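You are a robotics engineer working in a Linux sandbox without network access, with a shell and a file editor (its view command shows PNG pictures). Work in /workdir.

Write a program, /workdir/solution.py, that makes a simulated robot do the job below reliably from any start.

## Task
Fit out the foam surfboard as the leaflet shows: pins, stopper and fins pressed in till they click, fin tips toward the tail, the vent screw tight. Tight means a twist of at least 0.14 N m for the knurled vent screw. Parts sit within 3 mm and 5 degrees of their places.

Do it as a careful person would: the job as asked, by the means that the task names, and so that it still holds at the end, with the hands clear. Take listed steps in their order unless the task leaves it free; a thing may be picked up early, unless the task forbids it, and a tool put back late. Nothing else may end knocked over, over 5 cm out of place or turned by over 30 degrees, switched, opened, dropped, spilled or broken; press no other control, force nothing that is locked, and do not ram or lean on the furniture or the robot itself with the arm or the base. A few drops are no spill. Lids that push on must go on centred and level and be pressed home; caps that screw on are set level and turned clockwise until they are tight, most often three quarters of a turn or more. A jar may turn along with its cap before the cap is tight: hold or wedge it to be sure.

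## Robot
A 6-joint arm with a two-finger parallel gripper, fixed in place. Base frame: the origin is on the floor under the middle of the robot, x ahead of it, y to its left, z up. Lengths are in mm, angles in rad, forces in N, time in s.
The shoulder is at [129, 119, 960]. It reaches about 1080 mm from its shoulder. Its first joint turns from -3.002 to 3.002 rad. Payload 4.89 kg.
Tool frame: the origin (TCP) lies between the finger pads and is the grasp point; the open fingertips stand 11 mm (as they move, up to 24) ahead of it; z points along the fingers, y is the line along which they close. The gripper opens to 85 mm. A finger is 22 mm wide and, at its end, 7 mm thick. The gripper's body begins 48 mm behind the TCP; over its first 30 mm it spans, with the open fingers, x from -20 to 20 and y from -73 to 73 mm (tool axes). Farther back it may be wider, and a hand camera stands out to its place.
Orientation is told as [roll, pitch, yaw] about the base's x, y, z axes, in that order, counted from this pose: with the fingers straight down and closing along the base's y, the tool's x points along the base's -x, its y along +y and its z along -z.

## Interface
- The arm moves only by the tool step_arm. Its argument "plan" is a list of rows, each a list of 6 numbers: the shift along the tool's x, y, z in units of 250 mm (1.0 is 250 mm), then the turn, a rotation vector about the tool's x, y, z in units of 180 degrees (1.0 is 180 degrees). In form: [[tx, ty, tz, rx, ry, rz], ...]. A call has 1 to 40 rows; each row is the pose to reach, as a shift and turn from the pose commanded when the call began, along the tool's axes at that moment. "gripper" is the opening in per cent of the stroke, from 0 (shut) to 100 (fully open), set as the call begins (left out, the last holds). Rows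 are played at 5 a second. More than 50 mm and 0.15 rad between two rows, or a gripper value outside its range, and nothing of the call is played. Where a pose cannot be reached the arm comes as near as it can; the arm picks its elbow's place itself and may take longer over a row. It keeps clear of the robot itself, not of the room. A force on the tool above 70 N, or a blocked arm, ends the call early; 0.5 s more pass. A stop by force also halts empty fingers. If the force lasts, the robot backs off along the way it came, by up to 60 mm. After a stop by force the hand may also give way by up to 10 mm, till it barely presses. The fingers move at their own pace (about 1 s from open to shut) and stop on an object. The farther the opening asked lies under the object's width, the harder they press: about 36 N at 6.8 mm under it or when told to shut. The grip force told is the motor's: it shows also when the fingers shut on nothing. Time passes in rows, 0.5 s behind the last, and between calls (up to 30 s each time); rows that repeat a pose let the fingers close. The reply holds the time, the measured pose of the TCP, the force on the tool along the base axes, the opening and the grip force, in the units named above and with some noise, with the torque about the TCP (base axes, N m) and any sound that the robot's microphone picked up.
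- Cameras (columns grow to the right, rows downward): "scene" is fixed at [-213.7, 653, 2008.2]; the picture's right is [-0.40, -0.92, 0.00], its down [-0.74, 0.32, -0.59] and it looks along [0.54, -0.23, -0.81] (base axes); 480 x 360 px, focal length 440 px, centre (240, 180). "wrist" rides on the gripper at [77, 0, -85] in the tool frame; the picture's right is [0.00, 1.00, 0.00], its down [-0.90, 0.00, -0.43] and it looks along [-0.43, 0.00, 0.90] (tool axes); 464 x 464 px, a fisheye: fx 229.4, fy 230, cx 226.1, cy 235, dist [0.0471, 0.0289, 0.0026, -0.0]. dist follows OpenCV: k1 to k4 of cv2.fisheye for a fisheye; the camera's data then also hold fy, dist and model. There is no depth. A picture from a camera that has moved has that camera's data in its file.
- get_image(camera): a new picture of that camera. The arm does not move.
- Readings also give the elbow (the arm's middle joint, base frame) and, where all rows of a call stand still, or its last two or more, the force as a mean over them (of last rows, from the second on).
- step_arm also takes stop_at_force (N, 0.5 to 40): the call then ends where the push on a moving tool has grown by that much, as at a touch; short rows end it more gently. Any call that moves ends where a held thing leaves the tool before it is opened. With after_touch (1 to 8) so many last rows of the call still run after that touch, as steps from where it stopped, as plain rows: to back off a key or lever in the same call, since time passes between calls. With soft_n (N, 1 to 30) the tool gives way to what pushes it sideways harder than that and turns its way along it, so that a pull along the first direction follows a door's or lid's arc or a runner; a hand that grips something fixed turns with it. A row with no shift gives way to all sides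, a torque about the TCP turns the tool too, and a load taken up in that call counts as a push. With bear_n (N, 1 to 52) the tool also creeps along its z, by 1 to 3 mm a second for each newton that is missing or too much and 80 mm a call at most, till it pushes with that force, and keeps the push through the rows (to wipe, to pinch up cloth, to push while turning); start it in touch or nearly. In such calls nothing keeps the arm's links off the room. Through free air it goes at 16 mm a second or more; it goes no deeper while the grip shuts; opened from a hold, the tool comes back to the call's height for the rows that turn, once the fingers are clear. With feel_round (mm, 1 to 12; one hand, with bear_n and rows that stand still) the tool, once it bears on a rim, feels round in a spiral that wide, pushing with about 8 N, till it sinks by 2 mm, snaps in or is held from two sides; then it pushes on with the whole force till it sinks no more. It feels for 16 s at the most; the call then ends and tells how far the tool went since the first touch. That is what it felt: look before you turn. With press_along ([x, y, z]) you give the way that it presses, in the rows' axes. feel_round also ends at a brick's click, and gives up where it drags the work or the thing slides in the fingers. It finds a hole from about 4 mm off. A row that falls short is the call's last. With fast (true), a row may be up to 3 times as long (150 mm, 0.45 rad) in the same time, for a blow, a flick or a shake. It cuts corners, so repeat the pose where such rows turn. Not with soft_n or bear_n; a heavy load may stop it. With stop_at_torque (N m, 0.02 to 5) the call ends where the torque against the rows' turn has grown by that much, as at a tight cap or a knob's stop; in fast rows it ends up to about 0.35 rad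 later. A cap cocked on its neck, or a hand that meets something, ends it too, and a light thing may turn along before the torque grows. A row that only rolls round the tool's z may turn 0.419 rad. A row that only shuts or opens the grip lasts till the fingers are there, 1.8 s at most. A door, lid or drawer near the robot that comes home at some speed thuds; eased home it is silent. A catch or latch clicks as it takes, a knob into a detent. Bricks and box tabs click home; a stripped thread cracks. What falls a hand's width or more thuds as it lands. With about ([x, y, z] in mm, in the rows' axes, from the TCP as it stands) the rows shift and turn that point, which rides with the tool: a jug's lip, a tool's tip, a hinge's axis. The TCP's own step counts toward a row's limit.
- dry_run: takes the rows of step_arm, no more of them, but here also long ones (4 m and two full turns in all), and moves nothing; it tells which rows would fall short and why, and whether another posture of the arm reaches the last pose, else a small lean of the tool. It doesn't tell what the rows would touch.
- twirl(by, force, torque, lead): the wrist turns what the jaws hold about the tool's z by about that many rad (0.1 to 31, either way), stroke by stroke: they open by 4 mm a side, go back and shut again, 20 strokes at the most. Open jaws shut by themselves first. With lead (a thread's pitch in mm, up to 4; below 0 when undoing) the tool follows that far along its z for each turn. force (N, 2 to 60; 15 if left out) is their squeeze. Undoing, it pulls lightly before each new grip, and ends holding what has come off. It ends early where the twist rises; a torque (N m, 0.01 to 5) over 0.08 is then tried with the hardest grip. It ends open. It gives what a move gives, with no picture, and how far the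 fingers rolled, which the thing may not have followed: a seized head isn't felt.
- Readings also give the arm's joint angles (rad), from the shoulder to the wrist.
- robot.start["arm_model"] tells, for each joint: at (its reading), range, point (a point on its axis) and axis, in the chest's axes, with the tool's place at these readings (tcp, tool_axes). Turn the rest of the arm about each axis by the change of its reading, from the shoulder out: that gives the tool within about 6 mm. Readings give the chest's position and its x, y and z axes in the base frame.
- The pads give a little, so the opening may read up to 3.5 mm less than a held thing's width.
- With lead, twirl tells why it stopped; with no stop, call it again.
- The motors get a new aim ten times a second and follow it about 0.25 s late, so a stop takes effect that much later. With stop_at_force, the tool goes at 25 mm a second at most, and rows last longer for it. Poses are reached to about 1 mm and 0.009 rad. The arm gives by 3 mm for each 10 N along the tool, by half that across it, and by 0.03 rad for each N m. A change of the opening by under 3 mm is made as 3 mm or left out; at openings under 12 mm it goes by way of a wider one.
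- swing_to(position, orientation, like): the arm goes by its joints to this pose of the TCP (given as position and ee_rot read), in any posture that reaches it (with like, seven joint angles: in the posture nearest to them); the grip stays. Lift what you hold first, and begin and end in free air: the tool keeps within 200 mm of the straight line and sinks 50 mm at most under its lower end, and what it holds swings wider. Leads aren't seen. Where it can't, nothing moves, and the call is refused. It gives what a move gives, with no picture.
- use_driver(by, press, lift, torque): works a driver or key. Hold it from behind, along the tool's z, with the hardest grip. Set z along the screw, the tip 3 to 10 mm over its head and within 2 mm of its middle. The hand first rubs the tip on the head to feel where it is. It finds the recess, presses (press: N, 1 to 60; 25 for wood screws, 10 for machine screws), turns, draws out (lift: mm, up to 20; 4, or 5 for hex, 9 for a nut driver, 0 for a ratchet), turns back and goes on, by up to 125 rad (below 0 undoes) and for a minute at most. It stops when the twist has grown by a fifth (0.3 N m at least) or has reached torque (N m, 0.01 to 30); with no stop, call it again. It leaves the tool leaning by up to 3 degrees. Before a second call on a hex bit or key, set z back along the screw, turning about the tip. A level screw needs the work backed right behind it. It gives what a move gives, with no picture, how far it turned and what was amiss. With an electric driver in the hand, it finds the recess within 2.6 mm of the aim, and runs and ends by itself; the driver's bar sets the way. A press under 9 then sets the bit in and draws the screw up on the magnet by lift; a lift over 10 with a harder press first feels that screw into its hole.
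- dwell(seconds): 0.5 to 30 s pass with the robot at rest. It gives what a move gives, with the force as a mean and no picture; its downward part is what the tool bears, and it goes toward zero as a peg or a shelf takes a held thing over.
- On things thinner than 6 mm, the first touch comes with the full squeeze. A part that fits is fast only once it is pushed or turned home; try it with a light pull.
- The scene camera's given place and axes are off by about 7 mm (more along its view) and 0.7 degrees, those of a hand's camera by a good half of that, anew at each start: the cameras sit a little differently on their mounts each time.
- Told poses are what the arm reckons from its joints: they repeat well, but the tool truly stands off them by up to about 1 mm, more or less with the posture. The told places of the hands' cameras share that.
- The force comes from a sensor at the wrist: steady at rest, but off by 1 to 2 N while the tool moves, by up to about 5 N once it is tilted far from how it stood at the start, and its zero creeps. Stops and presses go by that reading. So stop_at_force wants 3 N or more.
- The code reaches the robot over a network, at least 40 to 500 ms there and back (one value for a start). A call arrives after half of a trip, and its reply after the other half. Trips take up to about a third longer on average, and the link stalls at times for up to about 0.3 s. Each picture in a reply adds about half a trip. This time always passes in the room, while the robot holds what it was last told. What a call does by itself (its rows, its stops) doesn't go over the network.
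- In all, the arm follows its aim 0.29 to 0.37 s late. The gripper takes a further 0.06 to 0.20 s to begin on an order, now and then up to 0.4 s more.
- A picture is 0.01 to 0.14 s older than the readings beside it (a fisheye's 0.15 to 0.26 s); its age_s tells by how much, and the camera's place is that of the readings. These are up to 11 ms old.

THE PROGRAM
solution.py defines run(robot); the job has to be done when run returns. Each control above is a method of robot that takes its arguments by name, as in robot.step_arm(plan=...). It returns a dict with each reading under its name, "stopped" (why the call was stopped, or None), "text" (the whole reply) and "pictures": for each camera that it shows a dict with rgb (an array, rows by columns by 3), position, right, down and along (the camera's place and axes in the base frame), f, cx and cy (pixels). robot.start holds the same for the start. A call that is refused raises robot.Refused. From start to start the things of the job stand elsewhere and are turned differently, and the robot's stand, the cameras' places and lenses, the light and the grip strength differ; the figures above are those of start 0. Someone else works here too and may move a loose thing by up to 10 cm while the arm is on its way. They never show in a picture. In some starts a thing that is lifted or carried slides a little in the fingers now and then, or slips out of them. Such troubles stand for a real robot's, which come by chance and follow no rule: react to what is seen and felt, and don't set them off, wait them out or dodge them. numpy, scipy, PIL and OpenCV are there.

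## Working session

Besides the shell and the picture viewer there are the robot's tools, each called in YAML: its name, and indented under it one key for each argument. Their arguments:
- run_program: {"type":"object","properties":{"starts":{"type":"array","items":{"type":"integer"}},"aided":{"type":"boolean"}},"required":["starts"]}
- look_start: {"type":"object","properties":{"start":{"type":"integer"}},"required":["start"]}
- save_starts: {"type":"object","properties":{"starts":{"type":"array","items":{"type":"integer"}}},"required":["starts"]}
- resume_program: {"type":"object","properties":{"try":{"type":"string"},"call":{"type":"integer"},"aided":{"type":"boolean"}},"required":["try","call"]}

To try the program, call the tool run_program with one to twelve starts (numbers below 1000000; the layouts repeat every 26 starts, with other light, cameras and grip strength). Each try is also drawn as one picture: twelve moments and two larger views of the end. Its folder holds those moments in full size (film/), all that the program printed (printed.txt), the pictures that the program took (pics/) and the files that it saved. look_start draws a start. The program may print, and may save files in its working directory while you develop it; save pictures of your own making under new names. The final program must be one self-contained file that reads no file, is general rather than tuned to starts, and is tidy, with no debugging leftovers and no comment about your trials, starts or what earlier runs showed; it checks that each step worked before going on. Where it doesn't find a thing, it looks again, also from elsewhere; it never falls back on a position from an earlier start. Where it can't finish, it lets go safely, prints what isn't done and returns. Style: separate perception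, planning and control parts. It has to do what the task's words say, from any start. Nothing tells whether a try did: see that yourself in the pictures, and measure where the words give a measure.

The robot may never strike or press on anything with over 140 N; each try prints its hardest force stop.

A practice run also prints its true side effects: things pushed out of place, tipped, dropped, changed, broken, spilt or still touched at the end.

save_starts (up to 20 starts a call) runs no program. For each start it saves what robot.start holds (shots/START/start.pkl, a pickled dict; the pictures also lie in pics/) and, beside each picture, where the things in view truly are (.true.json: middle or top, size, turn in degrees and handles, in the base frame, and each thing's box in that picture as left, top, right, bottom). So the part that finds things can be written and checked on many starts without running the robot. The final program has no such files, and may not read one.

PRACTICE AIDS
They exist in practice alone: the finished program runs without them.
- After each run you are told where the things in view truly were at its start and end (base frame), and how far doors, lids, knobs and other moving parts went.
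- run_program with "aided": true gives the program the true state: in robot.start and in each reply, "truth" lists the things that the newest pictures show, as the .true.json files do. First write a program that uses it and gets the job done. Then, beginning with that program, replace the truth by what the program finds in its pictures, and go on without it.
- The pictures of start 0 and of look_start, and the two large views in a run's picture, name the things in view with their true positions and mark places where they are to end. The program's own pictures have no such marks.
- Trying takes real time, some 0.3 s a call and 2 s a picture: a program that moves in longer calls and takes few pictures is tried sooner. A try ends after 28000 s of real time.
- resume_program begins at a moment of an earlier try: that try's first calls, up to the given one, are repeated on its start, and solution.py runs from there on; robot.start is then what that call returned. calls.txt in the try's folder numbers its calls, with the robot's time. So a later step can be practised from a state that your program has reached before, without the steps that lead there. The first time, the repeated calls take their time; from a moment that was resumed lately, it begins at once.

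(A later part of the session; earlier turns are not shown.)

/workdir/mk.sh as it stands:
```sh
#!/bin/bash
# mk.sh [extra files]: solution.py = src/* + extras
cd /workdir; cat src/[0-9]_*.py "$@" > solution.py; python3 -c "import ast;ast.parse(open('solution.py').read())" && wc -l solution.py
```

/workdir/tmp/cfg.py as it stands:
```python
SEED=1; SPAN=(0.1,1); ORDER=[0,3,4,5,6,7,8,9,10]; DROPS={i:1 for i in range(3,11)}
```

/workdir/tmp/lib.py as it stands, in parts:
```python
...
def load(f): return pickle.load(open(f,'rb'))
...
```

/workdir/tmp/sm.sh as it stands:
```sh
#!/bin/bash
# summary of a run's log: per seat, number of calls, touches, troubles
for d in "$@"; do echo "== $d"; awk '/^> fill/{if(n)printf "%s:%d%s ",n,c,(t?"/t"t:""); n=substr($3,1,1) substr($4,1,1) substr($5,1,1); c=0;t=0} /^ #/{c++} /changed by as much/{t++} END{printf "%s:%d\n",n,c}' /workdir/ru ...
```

```bash
cd /workdir; grep -v "^ #\|^look" runs/021_start0/log.txt | cut -c1-210 | head -120
```

```text
> search [ 30 280] []
> fill centre fin box
= examine q0.88 fin box [-26.8, 240.7, -74.7] h-170.6 lean0.0 true-est ([0.5, 1.0, -0.2], 0)
> take fit tilt [0.0, -0.0] yaw9 -> [0.0, 0.0] yaw-0 at [0.0, 0.0, 0.0] w34
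= take fin box [-26.7, 240.6, -74.5] h9.4 lean0.0 true-est ([0.5, 1.1, -0.3], 0)
= check_hold firm q0.80 [0.1, -0.4, -0.1] [0.0, -0.1, -0.2] | loose q0.81 [0.1, -0.4, -0.1] [0.2, -0.2, -0.2] | true-prior ([0.7, 0.5, 0.2], 0)
= touch_down [0.0, 0.0, 0.0] depth 8.7 true ([0.8, 1.0, 0.9], 0)
= sits_right q1.00 [0.3, -0.0, -1.2] [0.0, -0.1, -0.1] true ([1.1, -0.1, -0.9], 0)
> fill centre rear pin
= examine q0.95 pin [-49.3, -265.1, -62.0] h-0.0 lean0.0 true-est ([0.0, 0.5, -0.4], 0)
> take fit tilt [-0.0, -0.0] yaw-0 -> [0.0, 0.0] yaw-0 at [-64.0, 0.0, 8.0] w18
= take pin [-49.3, -265.2, -62.4] h-0.0 lean0.0 true-est ([0.7, -0.2, 0.0], 0)
DROP at [ -51. -120.   71.]
> search [-51. -73.] ['pin']
= examine q0.97 pin [-37.3, -41.5, 8.5] h-104.7 lean90.0 true-est ([0.3, 3.2, 3.1], 92)
= examine q0.96 pin [-37.2, -41.6, 8.4] h-102.9 lean90.0 true-est ([0.2, 3.3, 3.2], 92)
> take stick tilt [49.0, 2.0] yaw92 -> [11.0, 40.0] yaw-15 at [-64.0, 0.0, 8.0] w18
= take pin [-37.3, -41.5, 9.0] h92.5 lean90.0 true-est ([0.9, 3.9, 3.7], 92)
= check_hold firm q0.73 [-0.6, -0.3, 0.3] [0.0, 0.0, 0.0] | loose q0.83 [-0.6, -0.2, 1.5] [0.2, 1.8, 0.0] | true-prior ([0.2, 0.2, 0.3], 2)
= touch_down [0.0, 0.0, 0.0] depth 4.9 true ([0.5, 0.5, -1.5], 1)
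= examine q0.91 pin [-64.3, 0.3, 16.2] h-15.0 lean0.0 true-est ([1.0, 0.2, 0.5], 1)
> take fit tilt [0.0, 0.0] yaw-0 -> [0.0, 0.0] yaw-0 at [-64.0, 0.0, 8.0] w18
= take pin [-64.3, 0.3, 16.4] h-0.0 lean0.0 true-est ([1.0, 0.3, 0.2], 1)
= sits_right q0.82 [-0.0, -0.2, 0.3] [0.2, -0.0, -0.0] true ([0.7, 0.5, -0.4], 0)
> fill centre front pin
= examine q0.98 pin [50.5, -265.0, -62.2] h-0.0 lean0.0 true-est ([0.6, 0.6, -0.2], 0)
> take fit tilt [0.0, -0.0] yaw-0 -> [0.0, 0.0] yaw-0 at [64.0, 0.0, 8.0] w18
= take pin [50.5, -265.1, -62.5] h-0.0 lean0.0 true-est ([1.3, -0.0, 0.1], 0)
DROP at [ 74. -23.  70.]
> search [76. -0.] ['pin']
= examine q1.00 pin [100.2, 53.3, 8.8] h-126.9 lean90.0 true-est ([2.6, 3.4, 2.9], 92)
= examine q0.99 pin [100.0, 53.5, 9.1] h-126.7 lean90.0 true-est ([2.8, 3.2, 2.6], 92)
> take stick tilt [39.0, -29.0] yaw53 -> [21.0, 36.0] yaw-30 at [64.0, 0.0, 8.0] w18
= take pin [100.1, 53.5, 8.8] h53.4 lean90.0 true-est ([2.7, 3.2, 3.9], 92)
= check_hold firm q0.75 [-0.3, -0.1, 0.0] [-0.0, 0.0, -0.0] | loose q0.88 [-0.6, -0.1, 1.5] [-0.5, 4.3, 0.0] | true-prior ([0.1, 0.1, -0.4], 2)
= touch_down [0.0, 0.0, 0.0] depth -1.0 true ([1.4, -0.2, -2.4], 6)
= examine q0.92 pin [63.0, 0.3, 15.2] h-30.2 lean0.0 true-est ([1.0, 0.4, 0.4], 2)
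> take fit tilt [0.0, -0.0] yaw-0 -> [0.0, 0.0] yaw-0 at [64.0, 0.0, 8.0] w18
= take pin [63.0, 0.3, 14.9] h-0.2 lean0.0 true-est ([1.0, 0.5, 0.7], 2)
= sits_right q0.87 [0.1, 0.1, 1.4] [-0.0, 0.1, 0.0] true ([0.7, 0.1, -0.4], 0)
> fill left rear pin
= examine q0.95 pin [0.5, -265.1, -62.4] h-0.0 lean0.0 true-est ([1.1, 0.6, 0.0], 0)
> take fit tilt [-0.0, -0.0] yaw-0 -> [0.0, 0.0] yaw-0 at [56.0, 122.0, 8.0] w18
= take pin [0.5, -265.2, -62.6] h-0.0 lean0.0 true-est ([0.4, 0.0, 0.3], 0)
DROP at [  14. -192.   79.]
> search [  21. -145.] ['pin']
= examine q0.92 pin [73.4, -182.5, -78.9] h-137.7 lean180.0 true-est ([-21.4, -142.0, 16.6], 0)
= examine q0.95 pin [73.4, -182.7, -78.9] h-30.0 lean180.0 true-est ([-0.6, -0.3, 7.5], 180)
!! fill Unfinished('the pin lies where the fingers cannot take it')
FAILED the pin lies where the fingers cannot take it
> fill left front pin
= examine q0.97 pin [50.8, -324.9, -62.6] h0.0 lean0.0 true-est ([1.2, 0.4, 0.2], 0)
> take fit tilt [0.0, -0.0] yaw0 -> [0.0, 0.0] yaw-0 at [184.0, 122.0, 8.0] w18
= take pin [50.8, -325.0, -62.6] h0.0 lean0.0 true-est ([0.4, -0.2, 0.3], 0)
DROP at [188.  99.  69.]
> search [196. 121.] ['pin']
= examine q0.99 pin [189.2, 100.2, 19.1] h0.0 lean0.0 true-est ([1.2, 0.6, 0.5], 0)
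= examine q1.00 pin [189.1, 100.2, 19.2] h0.0 lean0.0 true-est ([1.3, 0.5, 0.4], 0)
> take fit tilt [0.0, -0.0] yaw0 -> [0.0, 0.0] yaw-0 at [184.0, 122.0, 8.0] w18
= take pin [189.2, 100.1, 19.1] h0.0 lean0.0 true-est ([0.5, -0.1, 0.6], 0)
> search [189.  99.] ['pin']
= examine q0.99 pin [188.9, 99.4, 19.2] h0.0 lean0.0 true-est ([0.8, 0.6, 0.4], 0)
= examine q0.99 pin [188.9, 99.4, 19.2] h0.0 lean0.0 true-est ([0.8, 0.6, 0.4], 0)
> take fit tilt [0.0, -0.0] yaw0 -> [0.0, 0.0] yaw-0 at [184.0, 122.0, 8.0] w18
= take pin [189.0, 99.4, 19.0] h0.0 lean0.0 true-est ([0.7, 0.6, 0.6], 0)
= check_hold firm q0.99 [0.2, -0.1, 0.2] [0.0, -0.1, 0.0] | loose q0.99 [0.4, -0.1, 0.0] [0.2, -0.6, 0.0] | true-prior ([0.0, 0.8, 0.2], 0)
= touch_down [0.0, 0.0, 0.0] depth 7.3 true ([-0.2, 1.0, -0.0], 0)
= sits_right q0.99 [-0.1, 0.1, -5.3] [-0.0, -0.1, -0.0] true ([-0.0, 0.6, -5.4], 0)
= examine q0.99 pin [183.8, 122.1, 2.4] h-0.0 lean0.0 true-est ([0.1, 0.5, 0.2], 0)
> take fit tilt [0.0, -0.0] yaw-0 -> [0.0, 0.0] yaw-0 at [184.0, 122.0, 8.0] w18
= take pin [184.0, 122.2, 2.2] h-0.0 lean0.0 true-est ([0.0, 0.5, 0.5], 0)
= check_hold firm q0.99 [0.0, 0.1, -0.3] [0.0, -0.0, -0.0] | loose q1.00 [0.3, 0.1, -0.8] [0.0, -0.4, 0.0] | true-prior ([0.1, 0.2, 0.1], 1)
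= touch_down [0.0, 0.0, 0.0] depth 7.4 true ([-0.1, 0.6, 0.1], 0)
= sits_right q1.00 [-0.3, 0.1, -5.3] [0.0, -0.2, -0.0] true ([-0.0, 0.6, -5.4], 0)
= examine q0.99 pin [183.7, 122.2, 2.2] h-0.0 lean0.0 true-est ([0.3, 0.4, 0.4], 0)
> take fit tilt [0.0, -0.0] yaw-0 -> [0.0, 0.0] yaw-0 at [184.0, 122.0, 8.0] w18
= take pin [183.8, 122.1, 2.0] h-0.0 lean0.0 true-est ([0.2, 0.5, 0.6], 0)
= check_hold firm q0.99 [0.2, -0.1, 0.1] [-0.0, -0.1, 0.0] | loose q0.99 [0.4, -0.1, -0.1] [-0.1, -0.6, 0.0] | true-prior ([1.0, 0.5, 0.1], 0)
= touch_down [0.0, 0.0, 0.0] depth 7.6 true ([-0.1, 0.7, 0.3], 1)
= sits_right q1.00 [-0.2, 0.0, -5.4] [0.0, -0.2, -0.0] true ([-0.0, 0.6, -5.4], 1)
= examine q1.00 pin [183.8, 122.1, 2.8] h-0.0 lean0.0 true-est ([0.2, 0.5, -0.2], 1)
> take fit tilt [0.0, -0.0] yaw-0 -> [0.0, 0.0] yaw-0 at [184.0, 122.0, 8.0] w18
= take pin [183.9, 122.1, 2.5] h-0.0 lean0.0 true-est ([0.0, 0.5, 0.1], 0)
= check_hold firm q0.99 [0.2, -0.0, 0.0] [0.0, -0.0, 0.0] | loose q1.00 [0.4, -0.0, -0.3] [0.2, -0.5, 0.0] | true-prior ([0.3, 0.8, -0.4], 0)
= touch_down [0.0, 0.0, 0.0] depth 7.6 true ([-0.2, 0.8, 0.3], 0)
= sits_right q0.99 [-0.2, 0.1, -5.4] [0.0, -0.2, -0.0] true ([-0.0, 0.6, -5.4], 0)
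= examine q1.00 pin [183.9, 122.2, 2.5] h-0.0 lean0.0 true-est ([0.1, 0.5, 0.2], 0)
> take fit tilt [0.0, -0.0] yaw-0 -> [0.0, 0.0] yaw-0 at [184.0, 122.0, 8.0] w18
= take pin [184.0, 122.3, 2.1] h-0.0 lean0.0 true-est ([-0.0, 0.4, 0.5], 0)
= check_hold firm q1.00 [0.3, 0.3, 0.3] [0.0, -0.0, 0.0] | loose q1.00 [0.3, 0.3, 0.3] [0.1, -0.0, 0.0] | true-prior ([-0.1, 0.9, 0.7], 1)
= touch_down [0.0, 0.0, 0.0] depth 7.4 true ([-0.0, 0.4, 0.0], 0)
= sits_right q0.98 [-0.2, 0.0, -5.2] [0.0, -0.2, -0.0] true ([-0.0, 0.6, -5.4], 0)
= examine q0.99 pin [183.7, 122.1, 2.4] h-0.0 lean0.0 true-est ([0.3, 0.5, 0.3], 0)
> take fit tilt [0.0, -0.0] yaw-0 -> [0.0, 0.0] yaw-0 at [184.0, 122.0, 8.0] w18
= take pin [183.8, 122.1, 2.2] h-0.0 lean0.0 true-est ([0.1, 0.6, 0.4], 0)
= check_hold firm q1.00 [0.2, 0.3, -0.0] [0.0, -0.1, -0.0] | loose q1.00 [0.5, 0.3, -0.4] [0.3, -0.9, 0.0] | true-prior ([0.4, 1.4, -0.5], 0)
= touch_down [0.0, 0.0, 0.0] depth 7.1 true ([0.0, 0.7, -0.2], 0)
= sits_right q1.00 [-0.2, 0.1, -5.2] [-0.0, -0.2, -0.0] true ([-0.0, 0.6, -5.4], 0)
= examine q1.00 pin [183.9, 122.2, 2.5] h-0.0 lean0.0 true-est ([0.1, 0.4, 0.2], 0)
> take fit tilt [0.0, -0.0] yaw-0 -> [0.0, 0.0] yaw-0 at [184.0, 122.0, 8.0] w18
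= take pin [184.0, 122.2, 2.1] h-0.0 lean0.0 true-est ([0.0, 0.5, 0.5], 1)
= check_hold firm q1.00 [0.2, 0.0, 0.1] [-0.0, -0.0, 0.0] | loose q1.00 [0.4, 0.1, -0.1] [-0.2, -0.5, 0.0] | true-prior ([0.1, 1.0, 0.5], 1)
= touch_down [0.0, 0.0, 0.0] depth 7.7 true ([0.0, 0.5, 0.4], 0)
= sits_right q0.99 [-0.1, 0.0, -5.5] [0.0, -0.1, -0.0] true ([-0.0, 0.6, -5.4], 0)
= examine q1.00 pin [183.8, 121.9, 2.4] h-0.0 lean0.0 true-est ([0.2, 0.7, 0.3], 0)
> take fit tilt [0.0, -0.0] yaw-0 -> [0.0, 0.0] yaw-0 at [184.0, 122.0, 8.0] w18
= take pin [183.8, 121.9, 2.1] h-0.0 lean0.0 true-est ([0.1, 0.7, 0.6], 1)
= check_hold firm q0.72 [-0.4, 0.2, -1.0] [0.1, 0.1, -0.0] | loose q0.99 [0.3, 0.2, -3.0] [0.3, -0.6, -0.0] | true-prior ([0.2, 1.3, -2.3], 0)
= touch_down [0.0, 0.0, 0.0] depth 7.9 true ([-0.4, 0.5, 0.5], 1)
= sits_right q1.00 [-0.1, 0.1, -5.6] [-0.0, -0.1, -0.0] true ([-0.0, 0.6, -5.4], 0)
= examine q0.99 pin [183.9, 122.2, 2.2] h-0.0 lean0.0 true-est ([0.1, 0.5, 0.4], 0)
> take fit tilt [0.0, -0.0] yaw-0 -> [0.0, 0.0] yaw-0 at [184.0, 122.0, 8.0] w18
= take pin [183.9, 122.2, 2.0] h-0.0 lean0.0 true-est ([0.0, 0.4, 0.6], 0)
= check_hold firm q0.96 [0.4, 0.2, 0.5] [0.0, -0.1, 0.0] | loose q0.97 [0.5, 0.2, 0.7] [0.2, -1.1, 0.0] | true-prior ([1.4, 0.9, 0.3], 0)
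= touch_down [0.0, 0.0, 0.0] depth 7.4 true ([-0.1, 0.6, 0.1], 1)
= sits_right q1.00 [0.0, 0.1, -5.6] [-0.0, -0.1, -0.0] true ([-0.0, 0.6, -5.4], 0)
= examine q1.00 pin [183.8, 122.0, 2.8] h-0.0 lean0.0 true-est ([0.2, 0.7, -0.1], 0)
> take fit tilt [0.0, -0.0] yaw-0 -> [0.0, 0.0] yaw-0 at [184.0, 122.0, 8.0] w18
= take pin [183.9, 122.1, 2.3] h-0.0 lean0.0 true-est ([0.1, 0.5, 0.3], 0)
= check_hold firm q0.98 [0.3, -0.1, 0.4] [-0.0, -0.1, 0.0] | loose q0.99 [0.4, -0.1, 0.4] [0.0, -0.4, 0.0] | true-prior ([0.5, 0.8, 0.5], 1)
```

```bash
cd /workdir; ./mk.sh dev/log.py dev/t1.py; grep -v "^ #\|^look" runs/021_start0/log.txt | cut -c1-170 | grep -B3 "^FAILED" | tail -22;  grep -v "^ #\|^look" runs/021_start4/log.txt | cut -c1-170 | grep -B3 "^FAILED" | tail -42
```

```text
1756 solution.py
!! fill Unfinished('the left front pin could not be fitted')
FAILED the left front pin could not be fitted
--
= touch_down [0.0, 0.0, 0.0] depth 7.6 true ([0.7, 0.8, 0.3], 2)
= sits_right q0.93 [0.1, 0.0, -5.6] [-0.0, -0.1, -0.0] true ([0.5, 0.4, -5.4], 0)
!! fill Unfinished('the right rear pin could not be fitted')
FAILED the right rear pin could not be fitted
--
= touch_down [0.0, 0.0, 0.0] depth 7.6 true ([0.5, 0.2, 1.2], 1)
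= sits_right q0.99 [0.1, 0.0, -6.1] [-0.0, -0.0, -0.0] true ([1.2, 0.7, -5.4], 0)
!! fill Unfinished('the right front pin could not be fitted')
FAILED the right front pin could not be fitted
--
= examine q0.79 vent screw [161.0, -93.6, 13.0] h-89.5 lean90.0 true-est ([0.8, -0.1, -0.9], 94)
= examine q0.75 vent screw [161.0, -93.9, 12.5] h-90.2 lean90.0 true-est ([0.8, 0.1, -0.4], 94)
!! fill Unfinished('the vent screw lies where the fingers cannot take it')
FAILED the vent screw lies where the fingers cannot take it
--
= examine q0.71 leash stopper [-51.6, -219.5, -75.1] h94.7 lean90.0 true-est ([0.8, 0.2, -0.7], 94)
= examine q0.73 leash stopper [-51.5, -219.5, -74.9] h94.7 lean90.0 true-est ([0.7, 0.1, -1.0], 94)
!! fill Unfinished('the leash stopper lies where the fingers cannot take it')
FAILED the leash stopper lies where the fingers cannot take it
= examine q0.96 pin [-54.6, -59.5, 13.7] h-2.0 lean180.0 true-est ([-0.6, -0.9, 5.8], 180)
= examine q0.98 pin [-54.4, -59.5, 13.1] h28.9 lean180.0 true-est ([-0.8, -0.9, 6.4], 180)
!! fill Unfinished('the pin lies where the fingers cannot take it')
FAILED the pin lies where the fingers cannot take it
--
= examine q0.96 pin [-54.7, -59.5, 13.5] h-10.2 lean180.0 true-est ([-0.5, -0.8, 6.0], 180)
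= examine q0.96 pin [-54.6, -59.5, 13.6] h-44.9 lean180.0 true-est ([-0.6, -0.8, 5.9], 180)
!! fill Unfinished('the pin lies where the fingers cannot take it')
FAILED the pin lies where the fingers cannot take it
--
= examine q0.98 pin [-54.6, -59.7, 13.6] h92.2 lean180.0 true-est ([-0.6, -0.6, 5.9], 180)
= examine q0.96 pin [-54.5, -59.5, 13.7] h69.4 lean180.0 true-est ([-0.7, -0.9, 5.9], 180)
!! fill Unfinished('the pin lies where the fingers cannot take it')
FAILED the pin lies where the fingers cannot take it
--
= touch_down [0.0, 0.0, 0.0] depth 7.2 true ([-0.7, -0.3, 0.8], 2)
= sits_right q1.00 [-0.0, 0.0, -5.2] [0.0, -0.1, -0.0] true ([-0.3, -0.3, -5.4], 0)
!! fill Unfinished('the left front pin could not be fitted')
FAILED the left front pin could not be fitted
--
= examine q0.97 pin [-54.6, -59.7, 13.6] h108.7 lean180.0 true-est ([-0.6, -0.7, 6.0], 180)
= examine q0.98 pin [-54.6, -59.7, 13.6] h81.6 lean180.0 true-est ([-0.6, -0.7, 5.9], 180)
!! fill Unfinished('the pin lies where the fingers cannot take it')
FAILED the pin lies where the fingers cannot take it
--
= touch_down [0.0, 0.0, 0.0] depth 7.2 true ([-0.3, -0.6, -0.2], 0)
= sits_right q0.97 [0.1, -0.0, -5.2] [-0.1, -0.0, 0.0] true ([-0.2, -0.3, -5.4], 0)
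!! fill Unfinished('the right front pin could not be fitted')
FAILED the right front pin could not be fitted
--
> search [167.   0.] ['vent screw']
!! search Unfinished('not found: vent screw')
!! fill Unfinished('not found: vent screw')
FAILED not found: vent screw
```

run_program:
  starts: [54,58,66,27]
  aided: true

```text
start 54: the program ran to its end; ended at 982 s after 558 calls; force stops 0; side effects: none; picture: runs/022_start54/film.png
truly, at the start (base frame, mm): fin box middle [613.0, -130.0, 752.0], turned -93.0 degrees; fin box middle [549.0, -30.0, 752.0], turned -97.0 degrees; fin box middle [554.0, 51.0, 752.0], turned -82.0 degrees; push pin middle [541.0, -595.0, 765.0], turned -90.0 degrees; push pin middle [541.0, -655.0, 765.0], turned -90.0 degrees; push pin middle [591.0, -595.0, 765.0], turned -90.0 degrees; push pin middle [591.0, -655.0, 765.0], turned -90.0 degrees; push pin middle [641.0, -595.0, 765.0], turned -90.0 degrees; push pin middle [641.0, -655.0, 765.0], turned -90.0 degrees; knurled vent screw middle [696.0, -595.0, 769.0], turned -90.0 degrees; leash stopper middle [696.0, -655.0, 768.0], turned -90.0 degrees; centre fin middle [721.0, 50.0, 810.0], turned -90.0 degrees; side fin middle [721.0, -10.0, 805.0], turned -90.0 degrees; side fin middle [721.0, -70.0, 805.0], turned -90.0 degrees
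truly, at the end (base frame, mm): fin box middle [711.0, -452.0, 826.0], turned -90.0 degrees; fin box middle [591.0, -330.0, 826.0], turned -90.0 degrees; fin box middle [711.0, -208.0, 826.0], turned -90.0 degrees; push pin middle [527.0, -330.0, 835.0], turned -90.0 degrees; push pin middle [775.0, -452.0, 835.0], turned -90.0 degrees; push pin middle [647.0, -208.0, 835.0], turned -90.0 degrees; push pin middle [647.0, -452.0, 835.0], turned -90.0 degrees; push pin middle [655.0, -330.0, 835.0], turned -90.0 degrees; push pin middle [775.0, -208.0, 835.0], turned -90.0 degrees; knurled vent screw middle [746.0, -330.0, 831.0], turned -87.0 degrees; leash stopper middle [551.0, -410.0, 830.0], turned -90.0 degrees; centre fin middle [581.0, -330.0, 886.0], turned -90.0 degrees; side fin middle [701.0, -208.0, 881.0], turned -90.0 degrees; side fin middle [701.0, -452.0, 881.0], turned -90.0 degrees
The board is fitted out.

start 58: the program ran to its end; ended at 1013 s after 548 calls; force stops 0; side effects: none; picture: runs/022_start58/film.png
truly, at the start (base frame, mm): fin box middle [486.0, 446.0, 752.0], turned -44.0 degrees; fin box middle [357.0, 422.0, 752.0], turned -52.0 degrees; fin box middle [276.0, 492.0, 752.0], turned -13.0 degrees; push pin middle [733.0, 33.0, 765.0], turned -45.0 degrees; push pin middle [775.0, -10.0, 765.0], turned -45.0 degrees; push pin middle [768.0, 68.0, 765.0], turned -45.0 degrees; push pin middle [810.0, 26.0, 765.0], turned -45.0 degrees; push pin middle [803.0, 104.0, 765.0], turned -45.0 degrees; push pin middle [846.0, 61.0, 765.0], turned -45.0 degrees; knurled vent screw middle [842.0, 142.0, 769.0], turned -45.0 degrees; leash stopper middle [885.0, 100.0, 768.0], turned -45.0 degrees;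 centre fin middle [404.0, 616.0, 810.0], turned -45.0 degrees; side fin middle [446.0, 574.0, 805.0], turned -45.0 degrees; side fin middle [488.0, 531.0, 805.0], turned -45.0 degrees
truly, at the end (base frame, mm): fin box middle [752.0, 254.0, 826.0], turned -45.0 degrees; fin box middle [580.0, 255.0, 826.0], turned -45.0 degrees; fin box middle [579.0, 426.0, 826.0], turned -45.0 degrees; push pin middle [535.0, 210.0, 835.0], turned -45.0 degrees; push pin middle [797.0, 299.0, 835.0], turned -45.0 degrees; push pin middle [534.0, 381.0, 835.0], turned -45.0 degrees; push pin middle [706.0, 209.0, 835.0], turned -45.0 degrees; push pin middle [626.0, 301.0, 835.0], turned -45.0 degrees; push pin middle [624.0, 472.0, 835.0], turned -45.0 degrees; knurled vent screw middle [690.0, 365.0, 831.0], turned -41.0 degrees; leash stopper middle [609.0, 171.0, 830.0], turned -45.0 degrees; centre fin middle [573.0, 248.0, 886.0], turned -45.0 degrees; side fin middle [572.0, 420.0, 881.0], turned -45.0 degrees; side fin middle [744.0, 247.0, 881.0], turned -45.0 degrees
The board is fitted out.

start 66: the program ran to its end; ended at 919 s after 552 calls; force stops 0; side effects: none; picture: runs/022_start66/film.png
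truly, at the start (base frame, mm): fin box middle [582.0, -474.0, 752.0], turned -147.0 degrees; fin box middle [576.0, -345.0, 752.0], turned -145.0 degrees; fin box middle [658.0, -259.0, 752.0], turned -117.0 degrees; push pin middle [174.0, -733.0, 765.0], turned -135.0 degrees; push pin middle [132.0, -775.0, 765.0], turned -135.0 degrees; push pin middle [209.0, -768.0, 765.0], turned -135.0 degrees; push pin middle [167.0, -810.0, 765.0], turned -135.0 degrees; push pin middle [245.0, -803.0, 765.0], turned -135.0 degrees; push pin middle [202.0, -846.0, 765.0], turned -135.0 degrees; knurled vent screw middle [284.0, -842.0, 769.0], turned -135.0 degrees; leash stopper middle [241.0, -885.0, 768.0], turned -135.0 degrees; centre fin middle [757.0, -404.0, 810.0], turned -135.0 degrees; side fin middle [715.0, -446.0, 805.0], turned -135.0 degrees; side fin middle [673.0, -488.0, 805.0], turned -135.0 degrees
truly, at the end (base frame, mm): fin box middle [395.0, -752.0, 826.0], turned -135.0 degrees; fin box middle [397.0, -580.0, 826.0], turned -135.0 degrees; fin box middle [568.0, -579.0, 826.0], turned -135.0 degrees; push pin middle [352.0, -535.0, 835.0], turned -135.0 degrees; push pin middle [441.0, -797.0, 835.0], turned -135.0 degrees; push pin middle [523.0, -534.0, 835.0], turned -135.0 degrees; push pin middle [350.0, -706.0, 835.0], turned -135.0 degrees; push pin middle [442.0, -626.0, 835.0], turned -135.0 degrees; push pin middle [613.0, -624.0, 835.0], turned -135.0 degrees; knurled vent screw middle [506.0, -690.0, 831.0], turned -133.0 degrees; leash stopper middle [312.0, -609.0, 830.0], turned -135.0 degrees; centre fin middle [390.0, -573.0, 886.0], turned -135.0 degrees; side fin middle [561.0, -572.0, 881.0], turned -135.0 degrees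; side fin middle [388.0, -744.0, 881.0], turned -135.0 degrees
The board is fitted out.

start 27: the program ran to its end; ended at 1099 s after 612 calls; force stops 0; side effects: none; picture: runs/022_start27/film.png
truly, at the start (base frame, mm): fin box middle [414.0, 519.0, 752.0], turned -47.0 degrees; fin box middle [357.0, 568.0, 752.0], turned -42.0 degrees; fin box middle [288.0, 648.0, 752.0], turned -53.0 degrees; push pin middle [733.0, 174.0, 765.0], turned -45.0 degrees; push pin middle [775.0, 132.0, 765.0], turned -45.0 degrees; knurled vent screw middle [842.0, 284.0, 769.0], turned -45.0 degrees; leash stopper middle [885.0, 241.0, 768.0], turned -45.0 degrees; centre fin middle [404.0, 757.0, 810.0], turned -45.0 degrees; side fin middle [446.0, 715.0, 805.0], turned -45.0 degrees; side fin middle [489.0, 672.0, 805.0], turned -45.0 degrees
truly, at the end (base frame, mm): fin box middle [752.0, 395.0, 826.0], turned -45.0 degrees; fin box middle [580.0, 397.0, 826.0], turned -45.0 degrees; fin box middle [579.0, 568.0, 826.0], turned -45.0 degrees; push pin middle [535.0, 351.0, 835.0], turned -45.0 degrees; push pin middle [797.0, 441.0, 835.0], turned -143.0 degrees; push pin middle [534.0, 523.0, 835.0], turned -44.0 degrees; push pin middle [706.0, 350.0, 835.0], turned -46.0 degrees; push pin middle [626.0, 442.0, 835.0], turned -45.0 degrees; push pin middle [624.0, 613.0, 835.0], turned -22.0 degrees; knurled vent screw middle [690.0, 506.0, 831.0], turned -41.0 degrees; leash stopper middle [609.0, 312.0, 830.0], turned -45.0 degrees; centre fin middle [573.0, 390.0, 886.0], turned -45.0 degrees; side fin middle [572.0, 561.0, 881.0], turned -45.0 degrees; side fin middle [745.0, 388.0, 881.0], turned -45.0 degrees
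right front pin: the part slipped out of the fingers
The board is fitted out.
```

```bash
cd /workdir; ./mk.sh; tmp/sm.sh 022_start54 022_start58 022_start66 022_start27
```

```text
1690 solution.py
== 022_start54
cfb:20 lfb:20 rfb:36/t1 crp:21/t1 cfp:22 lrp:23/t1 lfp:22/t1 rrp:22 rfp:23/t1 vs:26/t1 ls:24 rf:23 lf:21 cf:24
118:> take drag tilt [-2.0, -29.0] yaw-3 -> [-2.0, -29.0] yaw-3 at [2.0, 230.0, -75.0] w34
== 022_start58
cfb:20 lfb:20 rfb:36 crp:21/t1 cfp:22/t1 lrp:23/t1 lfp:22/t1 rrp:21 rfp:23 vs:25/t1 ls:21 rf:23/t1 lf:21 cf:24
115:> take drag tilt [-12.0, -48.0] yaw-4 -> [-12.0, -48.0] yaw-4 at [-32.0, 221.0, -75.0] w34
== 022_start66
cfb:20 lfb:20 rfb:36/t1 crp:21 cfp:24/t1 lrp:22 lfp:22/t1 rrp:21/t1 rfp:23 vs:26/t1 ls:22 rf:23 lf:21 cf:24
116:> take drag tilt [-2.0, -10.0] yaw-12 -> [-2.0, -10.0] yaw-12 at [6.0, 236.0, -75.0] w34
== 022_start27
cfb:20 lfb:20 rfb:35 crp:22/t1 cfp:23 lrp:23/t1 lfp:22 rrp:22/t1 rfp:54 vs:25/t1 ls:22 rf:23 lf:22 cf:27
116:> take drag tilt [-0.0, -10.0] yaw-2 -> [-0.0, -10.0] yaw-2 at [-32.0, 224.0, -75.0] w34
357: #365 step_arm 7  t 540.3 p [196.8 -57.9  69.5] F [0.1, 0.7, -0.7] T [-0.1, 0.0, 0.01] w 0.0 stopped in row 5: the held thing left the tool; the c
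381:> take stick tilt [-48.0, 7.0] yaw82 -> [-21.0, -36.0] yaw-30 at [184.0, -122.0, 8.0] w18
```

run_program:
  starts: [29,31]

```text
start 29: the program ran to its end; ended at 931 s after 569 calls; force stops 0; side effects: none; picture: runs/023_start29/film.png
truly, at the start (base frame, mm): fin box middle [417.0, 512.0, 752.0], turned -26.0 degrees; fin box middle [342.0, 579.0, 752.0], turned -49.0 degrees; fin box middle [255.0, 664.0, 752.0], turned -42.0 degrees; push pin middle [733.0, 174.0, 765.0], turned -45.0 degrees; push pin middle [775.0, 132.0, 765.0], turned -45.0 degrees; push pin middle [768.0, 209.0, 765.0], turned -45.0 degrees; push pin middle [810.0, 167.0, 765.0], turned -45.0 degrees; push pin middle [803.0, 245.0, 765.0], turned -45.0 degrees; push pin middle [846.0, 202.0, 765.0], turned -45.0 degrees; knurled vent screw middle [842.0, 284.0, 769.0], turned -45.0 degrees; leash stopper middle [885.0, 241.0, 768.0], turned -45.0 degrees; centre fin middle [404.0, 757.0, 810.0], turned -45.0 degrees; side fin middle [446.0, 715.0, 805.0], turned -45.0 degrees; side fin middle [489.0, 672.0, 805.0], turned -45.0 degrees
truly, at the end (base frame, mm): fin box middle [752.0, 395.0, 826.0], turned -45.0 degrees; fin box middle [581.0, 397.0, 826.0], turned -45.0 degrees; fin box middle [579.0, 568.0, 826.0], turned -45.0 degrees; push pin middle [535.0, 351.0, 835.0], turned -69.0 degrees; push pin middle [797.0, 441.0, 835.0], turned -45.0 degrees; push pin middle [534.0, 523.0, 835.0], turned -45.0 degrees; push pin middle [706.0, 350.0, 835.0], turned -45.0 degrees; push pin middle [626.0, 442.0, 835.0], turned -45.0 degrees; push pin middle [624.0, 613.0, 835.0], turned -46.0 degrees; knurled vent screw middle [690.0, 506.0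, 831.0], turned -44.0 degrees; leash stopper middle [609.0, 312.0, 830.0], turned -45.0 degrees; centre fin middle [573.0, 390.0, 886.0], turned -45.0 degrees; side fin middle [572.0, 561.0, 881.0], turned -45.0 degrees; side fin middle [745.0, 388.0, 881.0], turned -45.0 degrees
The board is fitted out.

start 31: the program ran to its end; ended at 241 s after 192 calls; force stops 0; side effects: none; picture: runs/023_start31/film.png
truly, at the start (base frame, mm): fin box middle [648.0, 69.0, 752.0], turned -81.0 degrees; fin box middle [660.0, 162.0, 752.0], turned -108.0 degrees; fin box middle [665.0, 246.0, 752.0], turned -85.0 degrees; push pin middle [641.0, -395.0, 765.0], turned -90.0 degrees; push pin middle [641.0, -455.0, 765.0], turned -90.0 degrees; push pin middle [691.0, -395.0, 765.0], turned -90.0 degrees; push pin middle [691.0, -455.0, 765.0], turned -90.0 degrees; push pin middle [741.0, -395.0, 765.0], turned -90.0 degrees; push pin middle [741.0, -455.0, 765.0], turned -90.0 degrees; knurled vent screw middle [796.0, -395.0, 769.0], turned -90.0 degrees; leash stopper middle [796.0, -455.0, 768.0], turned -90.0 degrees; centre fin middle [821.0, 250.0, 810.0], turned -90.0 degrees; side fin middle [821.0, 190.0, 805.0], turned -90.0 degrees; side fin middle [821.0, 130.0, 805.0], turned -90.0 degrees
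truly, at the end (base frame, mm): fin box middle [811.0, -250.0, 836.0], turned -90.0 degrees; fin box middle [691.0, -130.0, 826.0], turned -90.0 degrees; fin box middle [811.0, -8.0, 826.0], turned -90.0 degrees; push pin middle [641.0, -395.0, 765.0], turned -90.0 degrees; push pin middle [641.0, -455.0, 765.0], turned -90.0 degrees; push pin middle [691.0, -395.0, 765.0], turned -90.0 degrees; push pin middle [691.0, -455.0, 765.0], turned -90.0 degrees; push pin middle [741.0, -395.0, 765.0], turned -90.0 degrees; push pin middle [741.0, -455.0, 765.0], turned -90.0 degrees; knurled vent screw middle [796.0, -395.0, 769.0], turned -90.0 degrees; leash stopper middle [796.0, -455.0, 768.0], turned -90.0 degrees; centre fin middle [821.0, 250.0, 810.0], turned -90.0 degrees; side fin middle [821.0, 190.0, 805.0], turned -90.0 degrees; side fin middle [821.0, 130.0, 805.0], turned -90.0 degrees; leaflet middle [1004.0, -562.0, 873.0], turned -79.0 degrees
right fin box: the fin box does not sit right
Stopped: the fin box lies where the fingers cannot take it
Not done: right fin box, centre rear pin, centre front pin, left rear pin, left front pin, right rear pin, right front pin, vent screw, leash stopper, right fin, left fin, centre fin
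```

```bash
cd /workdir; ls runs/023_start31 runs/023_start31/pics | tail -22; tail -25 runs/023_start31/calls.txt | cut -c1-220
```

```text
151_wrist.json
151_wrist.png
155_wrist.json
155_wrist.png
169_wrist.json
169_wrist.png
173_wrist.json
173_wrist.png
177_wrist.json
177_wrist.png
188_wrist.json
188_wrist.png
197_wrist.json
197_wrist.png
210_wrist.json
210_wrist.png
214_wrist.json
214_wrist.png
220_wrist.json
220_wrist.png
223_wrist.json
223_wrist.png
168 211.0 s get_image
169 212.2 s step_arm
170 213.6 s step_arm
171 215.2 s step_arm
172 217.1 s step_arm
173 218.1 s step_arm
174 219.3 s step_arm
175 220.7 s step_arm
176 222.4 s step_arm
177 224.0 s step_arm
178 224.9 s step_arm
179 226.0 s dwell
180 226.2 s get_image
181 228.7 s step_arm
182 230.6 s step_arm
183 231.7 s dwell
184 231.8 s get_image
185 233.3 s step_arm
186 235.1 s step_arm
187 236.3 s step_arm
188 237.4 s dwell
189 237.6 s get_image
190 239.2 s step_arm
191 240.4 s dwell
192 240.5 s get_image
```

View /workdir/runs/023_start31/film.png

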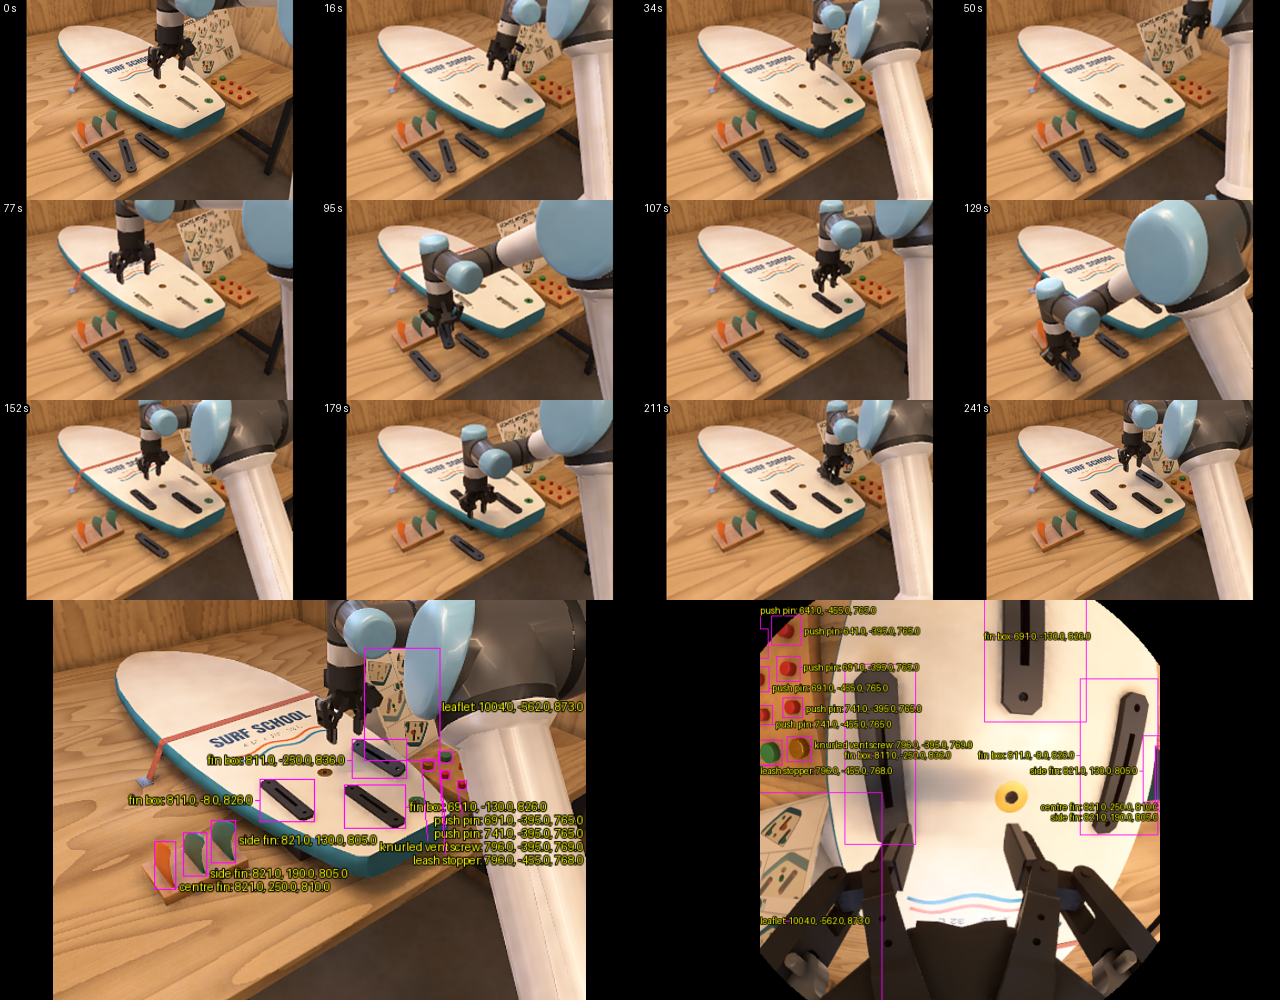

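```bash
cd /workdir; cat tmp/mont.py; cd runs/023_start31; sed -n 150,170p calls.txt | tr '\n' ';'; python3 - <<'E'
import cv2,numpy as np
ims=[cv2.imread('pics/%d_wrist.png'%i) for i in (177,188,197,210,214,223)]
cv2.imwrite('/workdir/tmp/m1.png',np.vstack([np.hstack(ims[:3]),np.hstack(ims[3:])]))
E
ls; ls film
```

```text
import sys, cv2, numpy as np
def mont(files, out, cols=3, scale=1.0, labels=None):
    ims=[cv2.imread(f) if isinstance(f,str) else f for f in files]
    ims=[cv2.resize(i,None,fx=scale,fy=scale,interpolation=cv2.INTER_CUBIC) if scale!=1 else i.copy() for i in ims]
    h=max(i.shape[0] for i in ims); w=max(i.shape[1] for i in ims)
    rows=(len(ims)+cols-1)//cols
    M=np.zeros((rows*h,cols*w,3),np.uint8)
    for k,i in enumerate(ims):
        if labels: cv2.putText(i,str(labels[k]),(4,16),0,0.55,(0,255,255),1,cv2.LINE_AA)
        M[k//cols*h:k//cols*h+i.shape[0],k%cols*w:k%cols*w+i.shape[1]]=i
    cv2.imwrite(out,M)
if __name__=='__main__':
    mont(sys.argv[4:],sys.argv[1],int(sys.argv[2]),float(sys.argv[3]),[f.split('/')[-1] for f in sys.argv[4:]])
150 187.5 s dwell;151 187.6 s get_image;152 189.5 s step_arm;153 190.8 s step_arm;154 192.2 s step_arm;155 194.2 s step_arm;156 195.7 s step_arm;157 199.7 s step_arm;158 200.7 s step_arm;159 201.8 s dwell;160 201.9 s get_image;161 203.2 s step_arm;162 204.3 s step_arm;163 205.8 s step_arm;164 207.8 s step_arm;165 208.8 s step_arm;166 209.7 s step_arm;167 210.8 s dwell;168 211.0 s get_image;169 212.2 s step_arm;170 213.6 s step_arm;calls.txt
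film
film.png
pics
printed.txt
solution.py
00_0s.png
01_16s.png
02_34s.png
03_50s.png
04_77s.png
05_95s.png
06_107s.png
07_129s.png
08_152s.png
09_179s.png
10_211s.png
11_241s.png
```

View /workdir/tmp/m1.png

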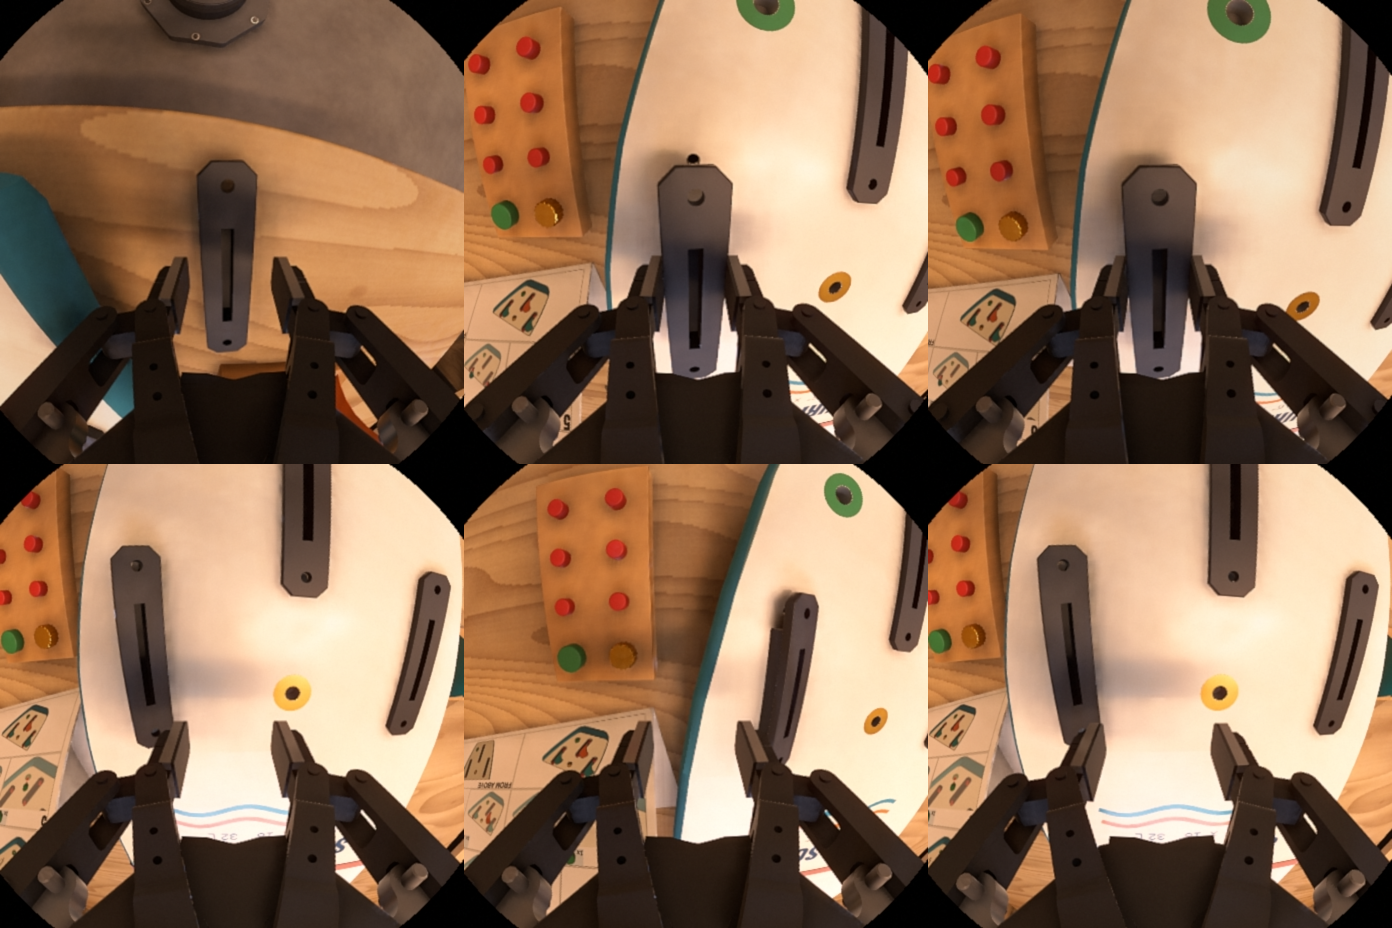

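```bash
cd /workdir; echo 'SEED=1; SPAN=(0.1,1); ORDER=[0,1,2]; DROPS={}' > tmp/cfg.py; ./mk.sh dev/log.py dev/t1.py tmp/cfg.py dev/drop.py; cd runs/023_start31/pics; for i in 098 107 116 138 147 177 188 197; do ls ${i}_wrist.json 2>/dev/null && python3 -c "
import json;d=json.load(open('${i}_wrist.json'));print(d['position'],d['along'])"; done; ls | grep json | tr '\n' ' '
```

```text
1785 solution.py
138_wrist.json
[767.1, 61.3, 999.0] [0.4279, -0.0031, -0.9038]
177_wrist.json
[554.2, 60.4, 887.1] [0.4054, 0.1727, -0.8977]
188_wrist.json
[727.4, -252.4, 966.6] [0.4278, -0.0001, -0.9038]
197_wrist.json
[713.5, -251.2, 955.4] [0.4393, -0.0179, -0.8981]
000_scene.json 000_wrist.json 002_wrist.json 007_wrist.json 010_wrist.json 014_wrist.json 017_wrist.json 022_wrist.json 025_wrist.json 029_wrist.json 033_wrist.json 036_wrist.json 042_wrist.json 046_wrist.json 050_wrist.json 053_wrist.json 057_wrist.json 060_wrist.json 064_wrist.json 067_wrist.json 072_wrist.json 076_wrist.json 080_wrist.json 090_wrist.json 101_wrist.json 104_wrist.json 109_wrist.json 112_wrist.json 117_wrist.json 128_wrist.json 138_wrist.json 142_wrist.json 146_wrist.json 151_wrist.json 155_wrist.json 169_wrist.json 173_wrist.json 177_wrist.json 188_wrist.json 197_wrist.json 210_wrist.json 214_wrist.json 220_wrist.json 223_wrist.json 
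```

run_program:
  starts: [31]
  aided: true

```text
start 31: the program ran to its end; ended at 225 s after 177 calls; force stops 0; side effects: none; picture: runs/024_start31/film.png
truly, at the start (base frame, mm): fin box middle [648.0, 69.0, 752.0], turned -81.0 degrees; fin box middle [660.0, 162.0, 752.0], turned -108.0 degrees; fin box middle [665.0, 246.0, 752.0], turned -85.0 degrees; push pin middle [641.0, -395.0, 765.0], turned -90.0 degrees; push pin middle [641.0, -455.0, 765.0], turned -90.0 degrees; push pin middle [691.0, -395.0, 765.0], turned -90.0 degrees; push pin middle [691.0, -455.0, 765.0], turned -90.0 degrees; push pin middle [741.0, -395.0, 765.0], turned -90.0 degrees; push pin middle [741.0, -455.0, 765.0], turned -90.0 degrees; knurled vent screw middle [796.0, -395.0, 769.0], turned -90.0 degrees; leash stopper middle [796.0, -455.0, 768.0], turned -90.0 degrees; centre fin middle [821.0, 250.0, 810.0], turned -90.0 degrees; side fin middle [821.0, 190.0, 805.0], turned -90.0 degrees; side fin middle [821.0, 130.0, 805.0], turned -90.0 degrees
truly, at the end (base frame, mm): fin box middle [811.0, -252.0, 826.0], turned -90.0 degrees; fin box middle [690.0, -130.0, 826.0], turned -90.0 degrees; fin box middle [811.0, -8.0, 826.0], turned -90.0 degrees; push pin middle [641.0, -395.0, 765.0], turned -90.0 degrees; push pin middle [641.0, -455.0, 765.0], turned -90.0 degrees; push pin middle [691.0, -395.0, 765.0], turned -90.0 degrees; push pin middle [691.0, -455.0, 765.0], turned -90.0 degrees; push pin middle [741.0, -395.0, 765.0], turned -90.0 degrees; push pin middle [741.0, -455.0, 765.0], turned -90.0 degrees; knurled vent screw middle [796.0, -395.0, 769.0], turned -90.0 degrees; leash stopper middle [796.0, -455.0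, 768.0], turned -90.0 degrees; centre fin middle [821.0, 250.0, 810.0], turned -90.0 degrees; side fin middle [821.0, 190.0, 805.0], turned -90.0 degrees; side fin middle [821.0, 130.0, 805.0], turned -90.0 degrees; leaflet middle [1004.0, -562.0, 873.0], turned -79.0 degrees
Not done: centre rear pin, centre front pin, left rear pin, left front pin, right rear pin, right front pin, vent screw, leash stopper, right fin, left fin, centre fin
```

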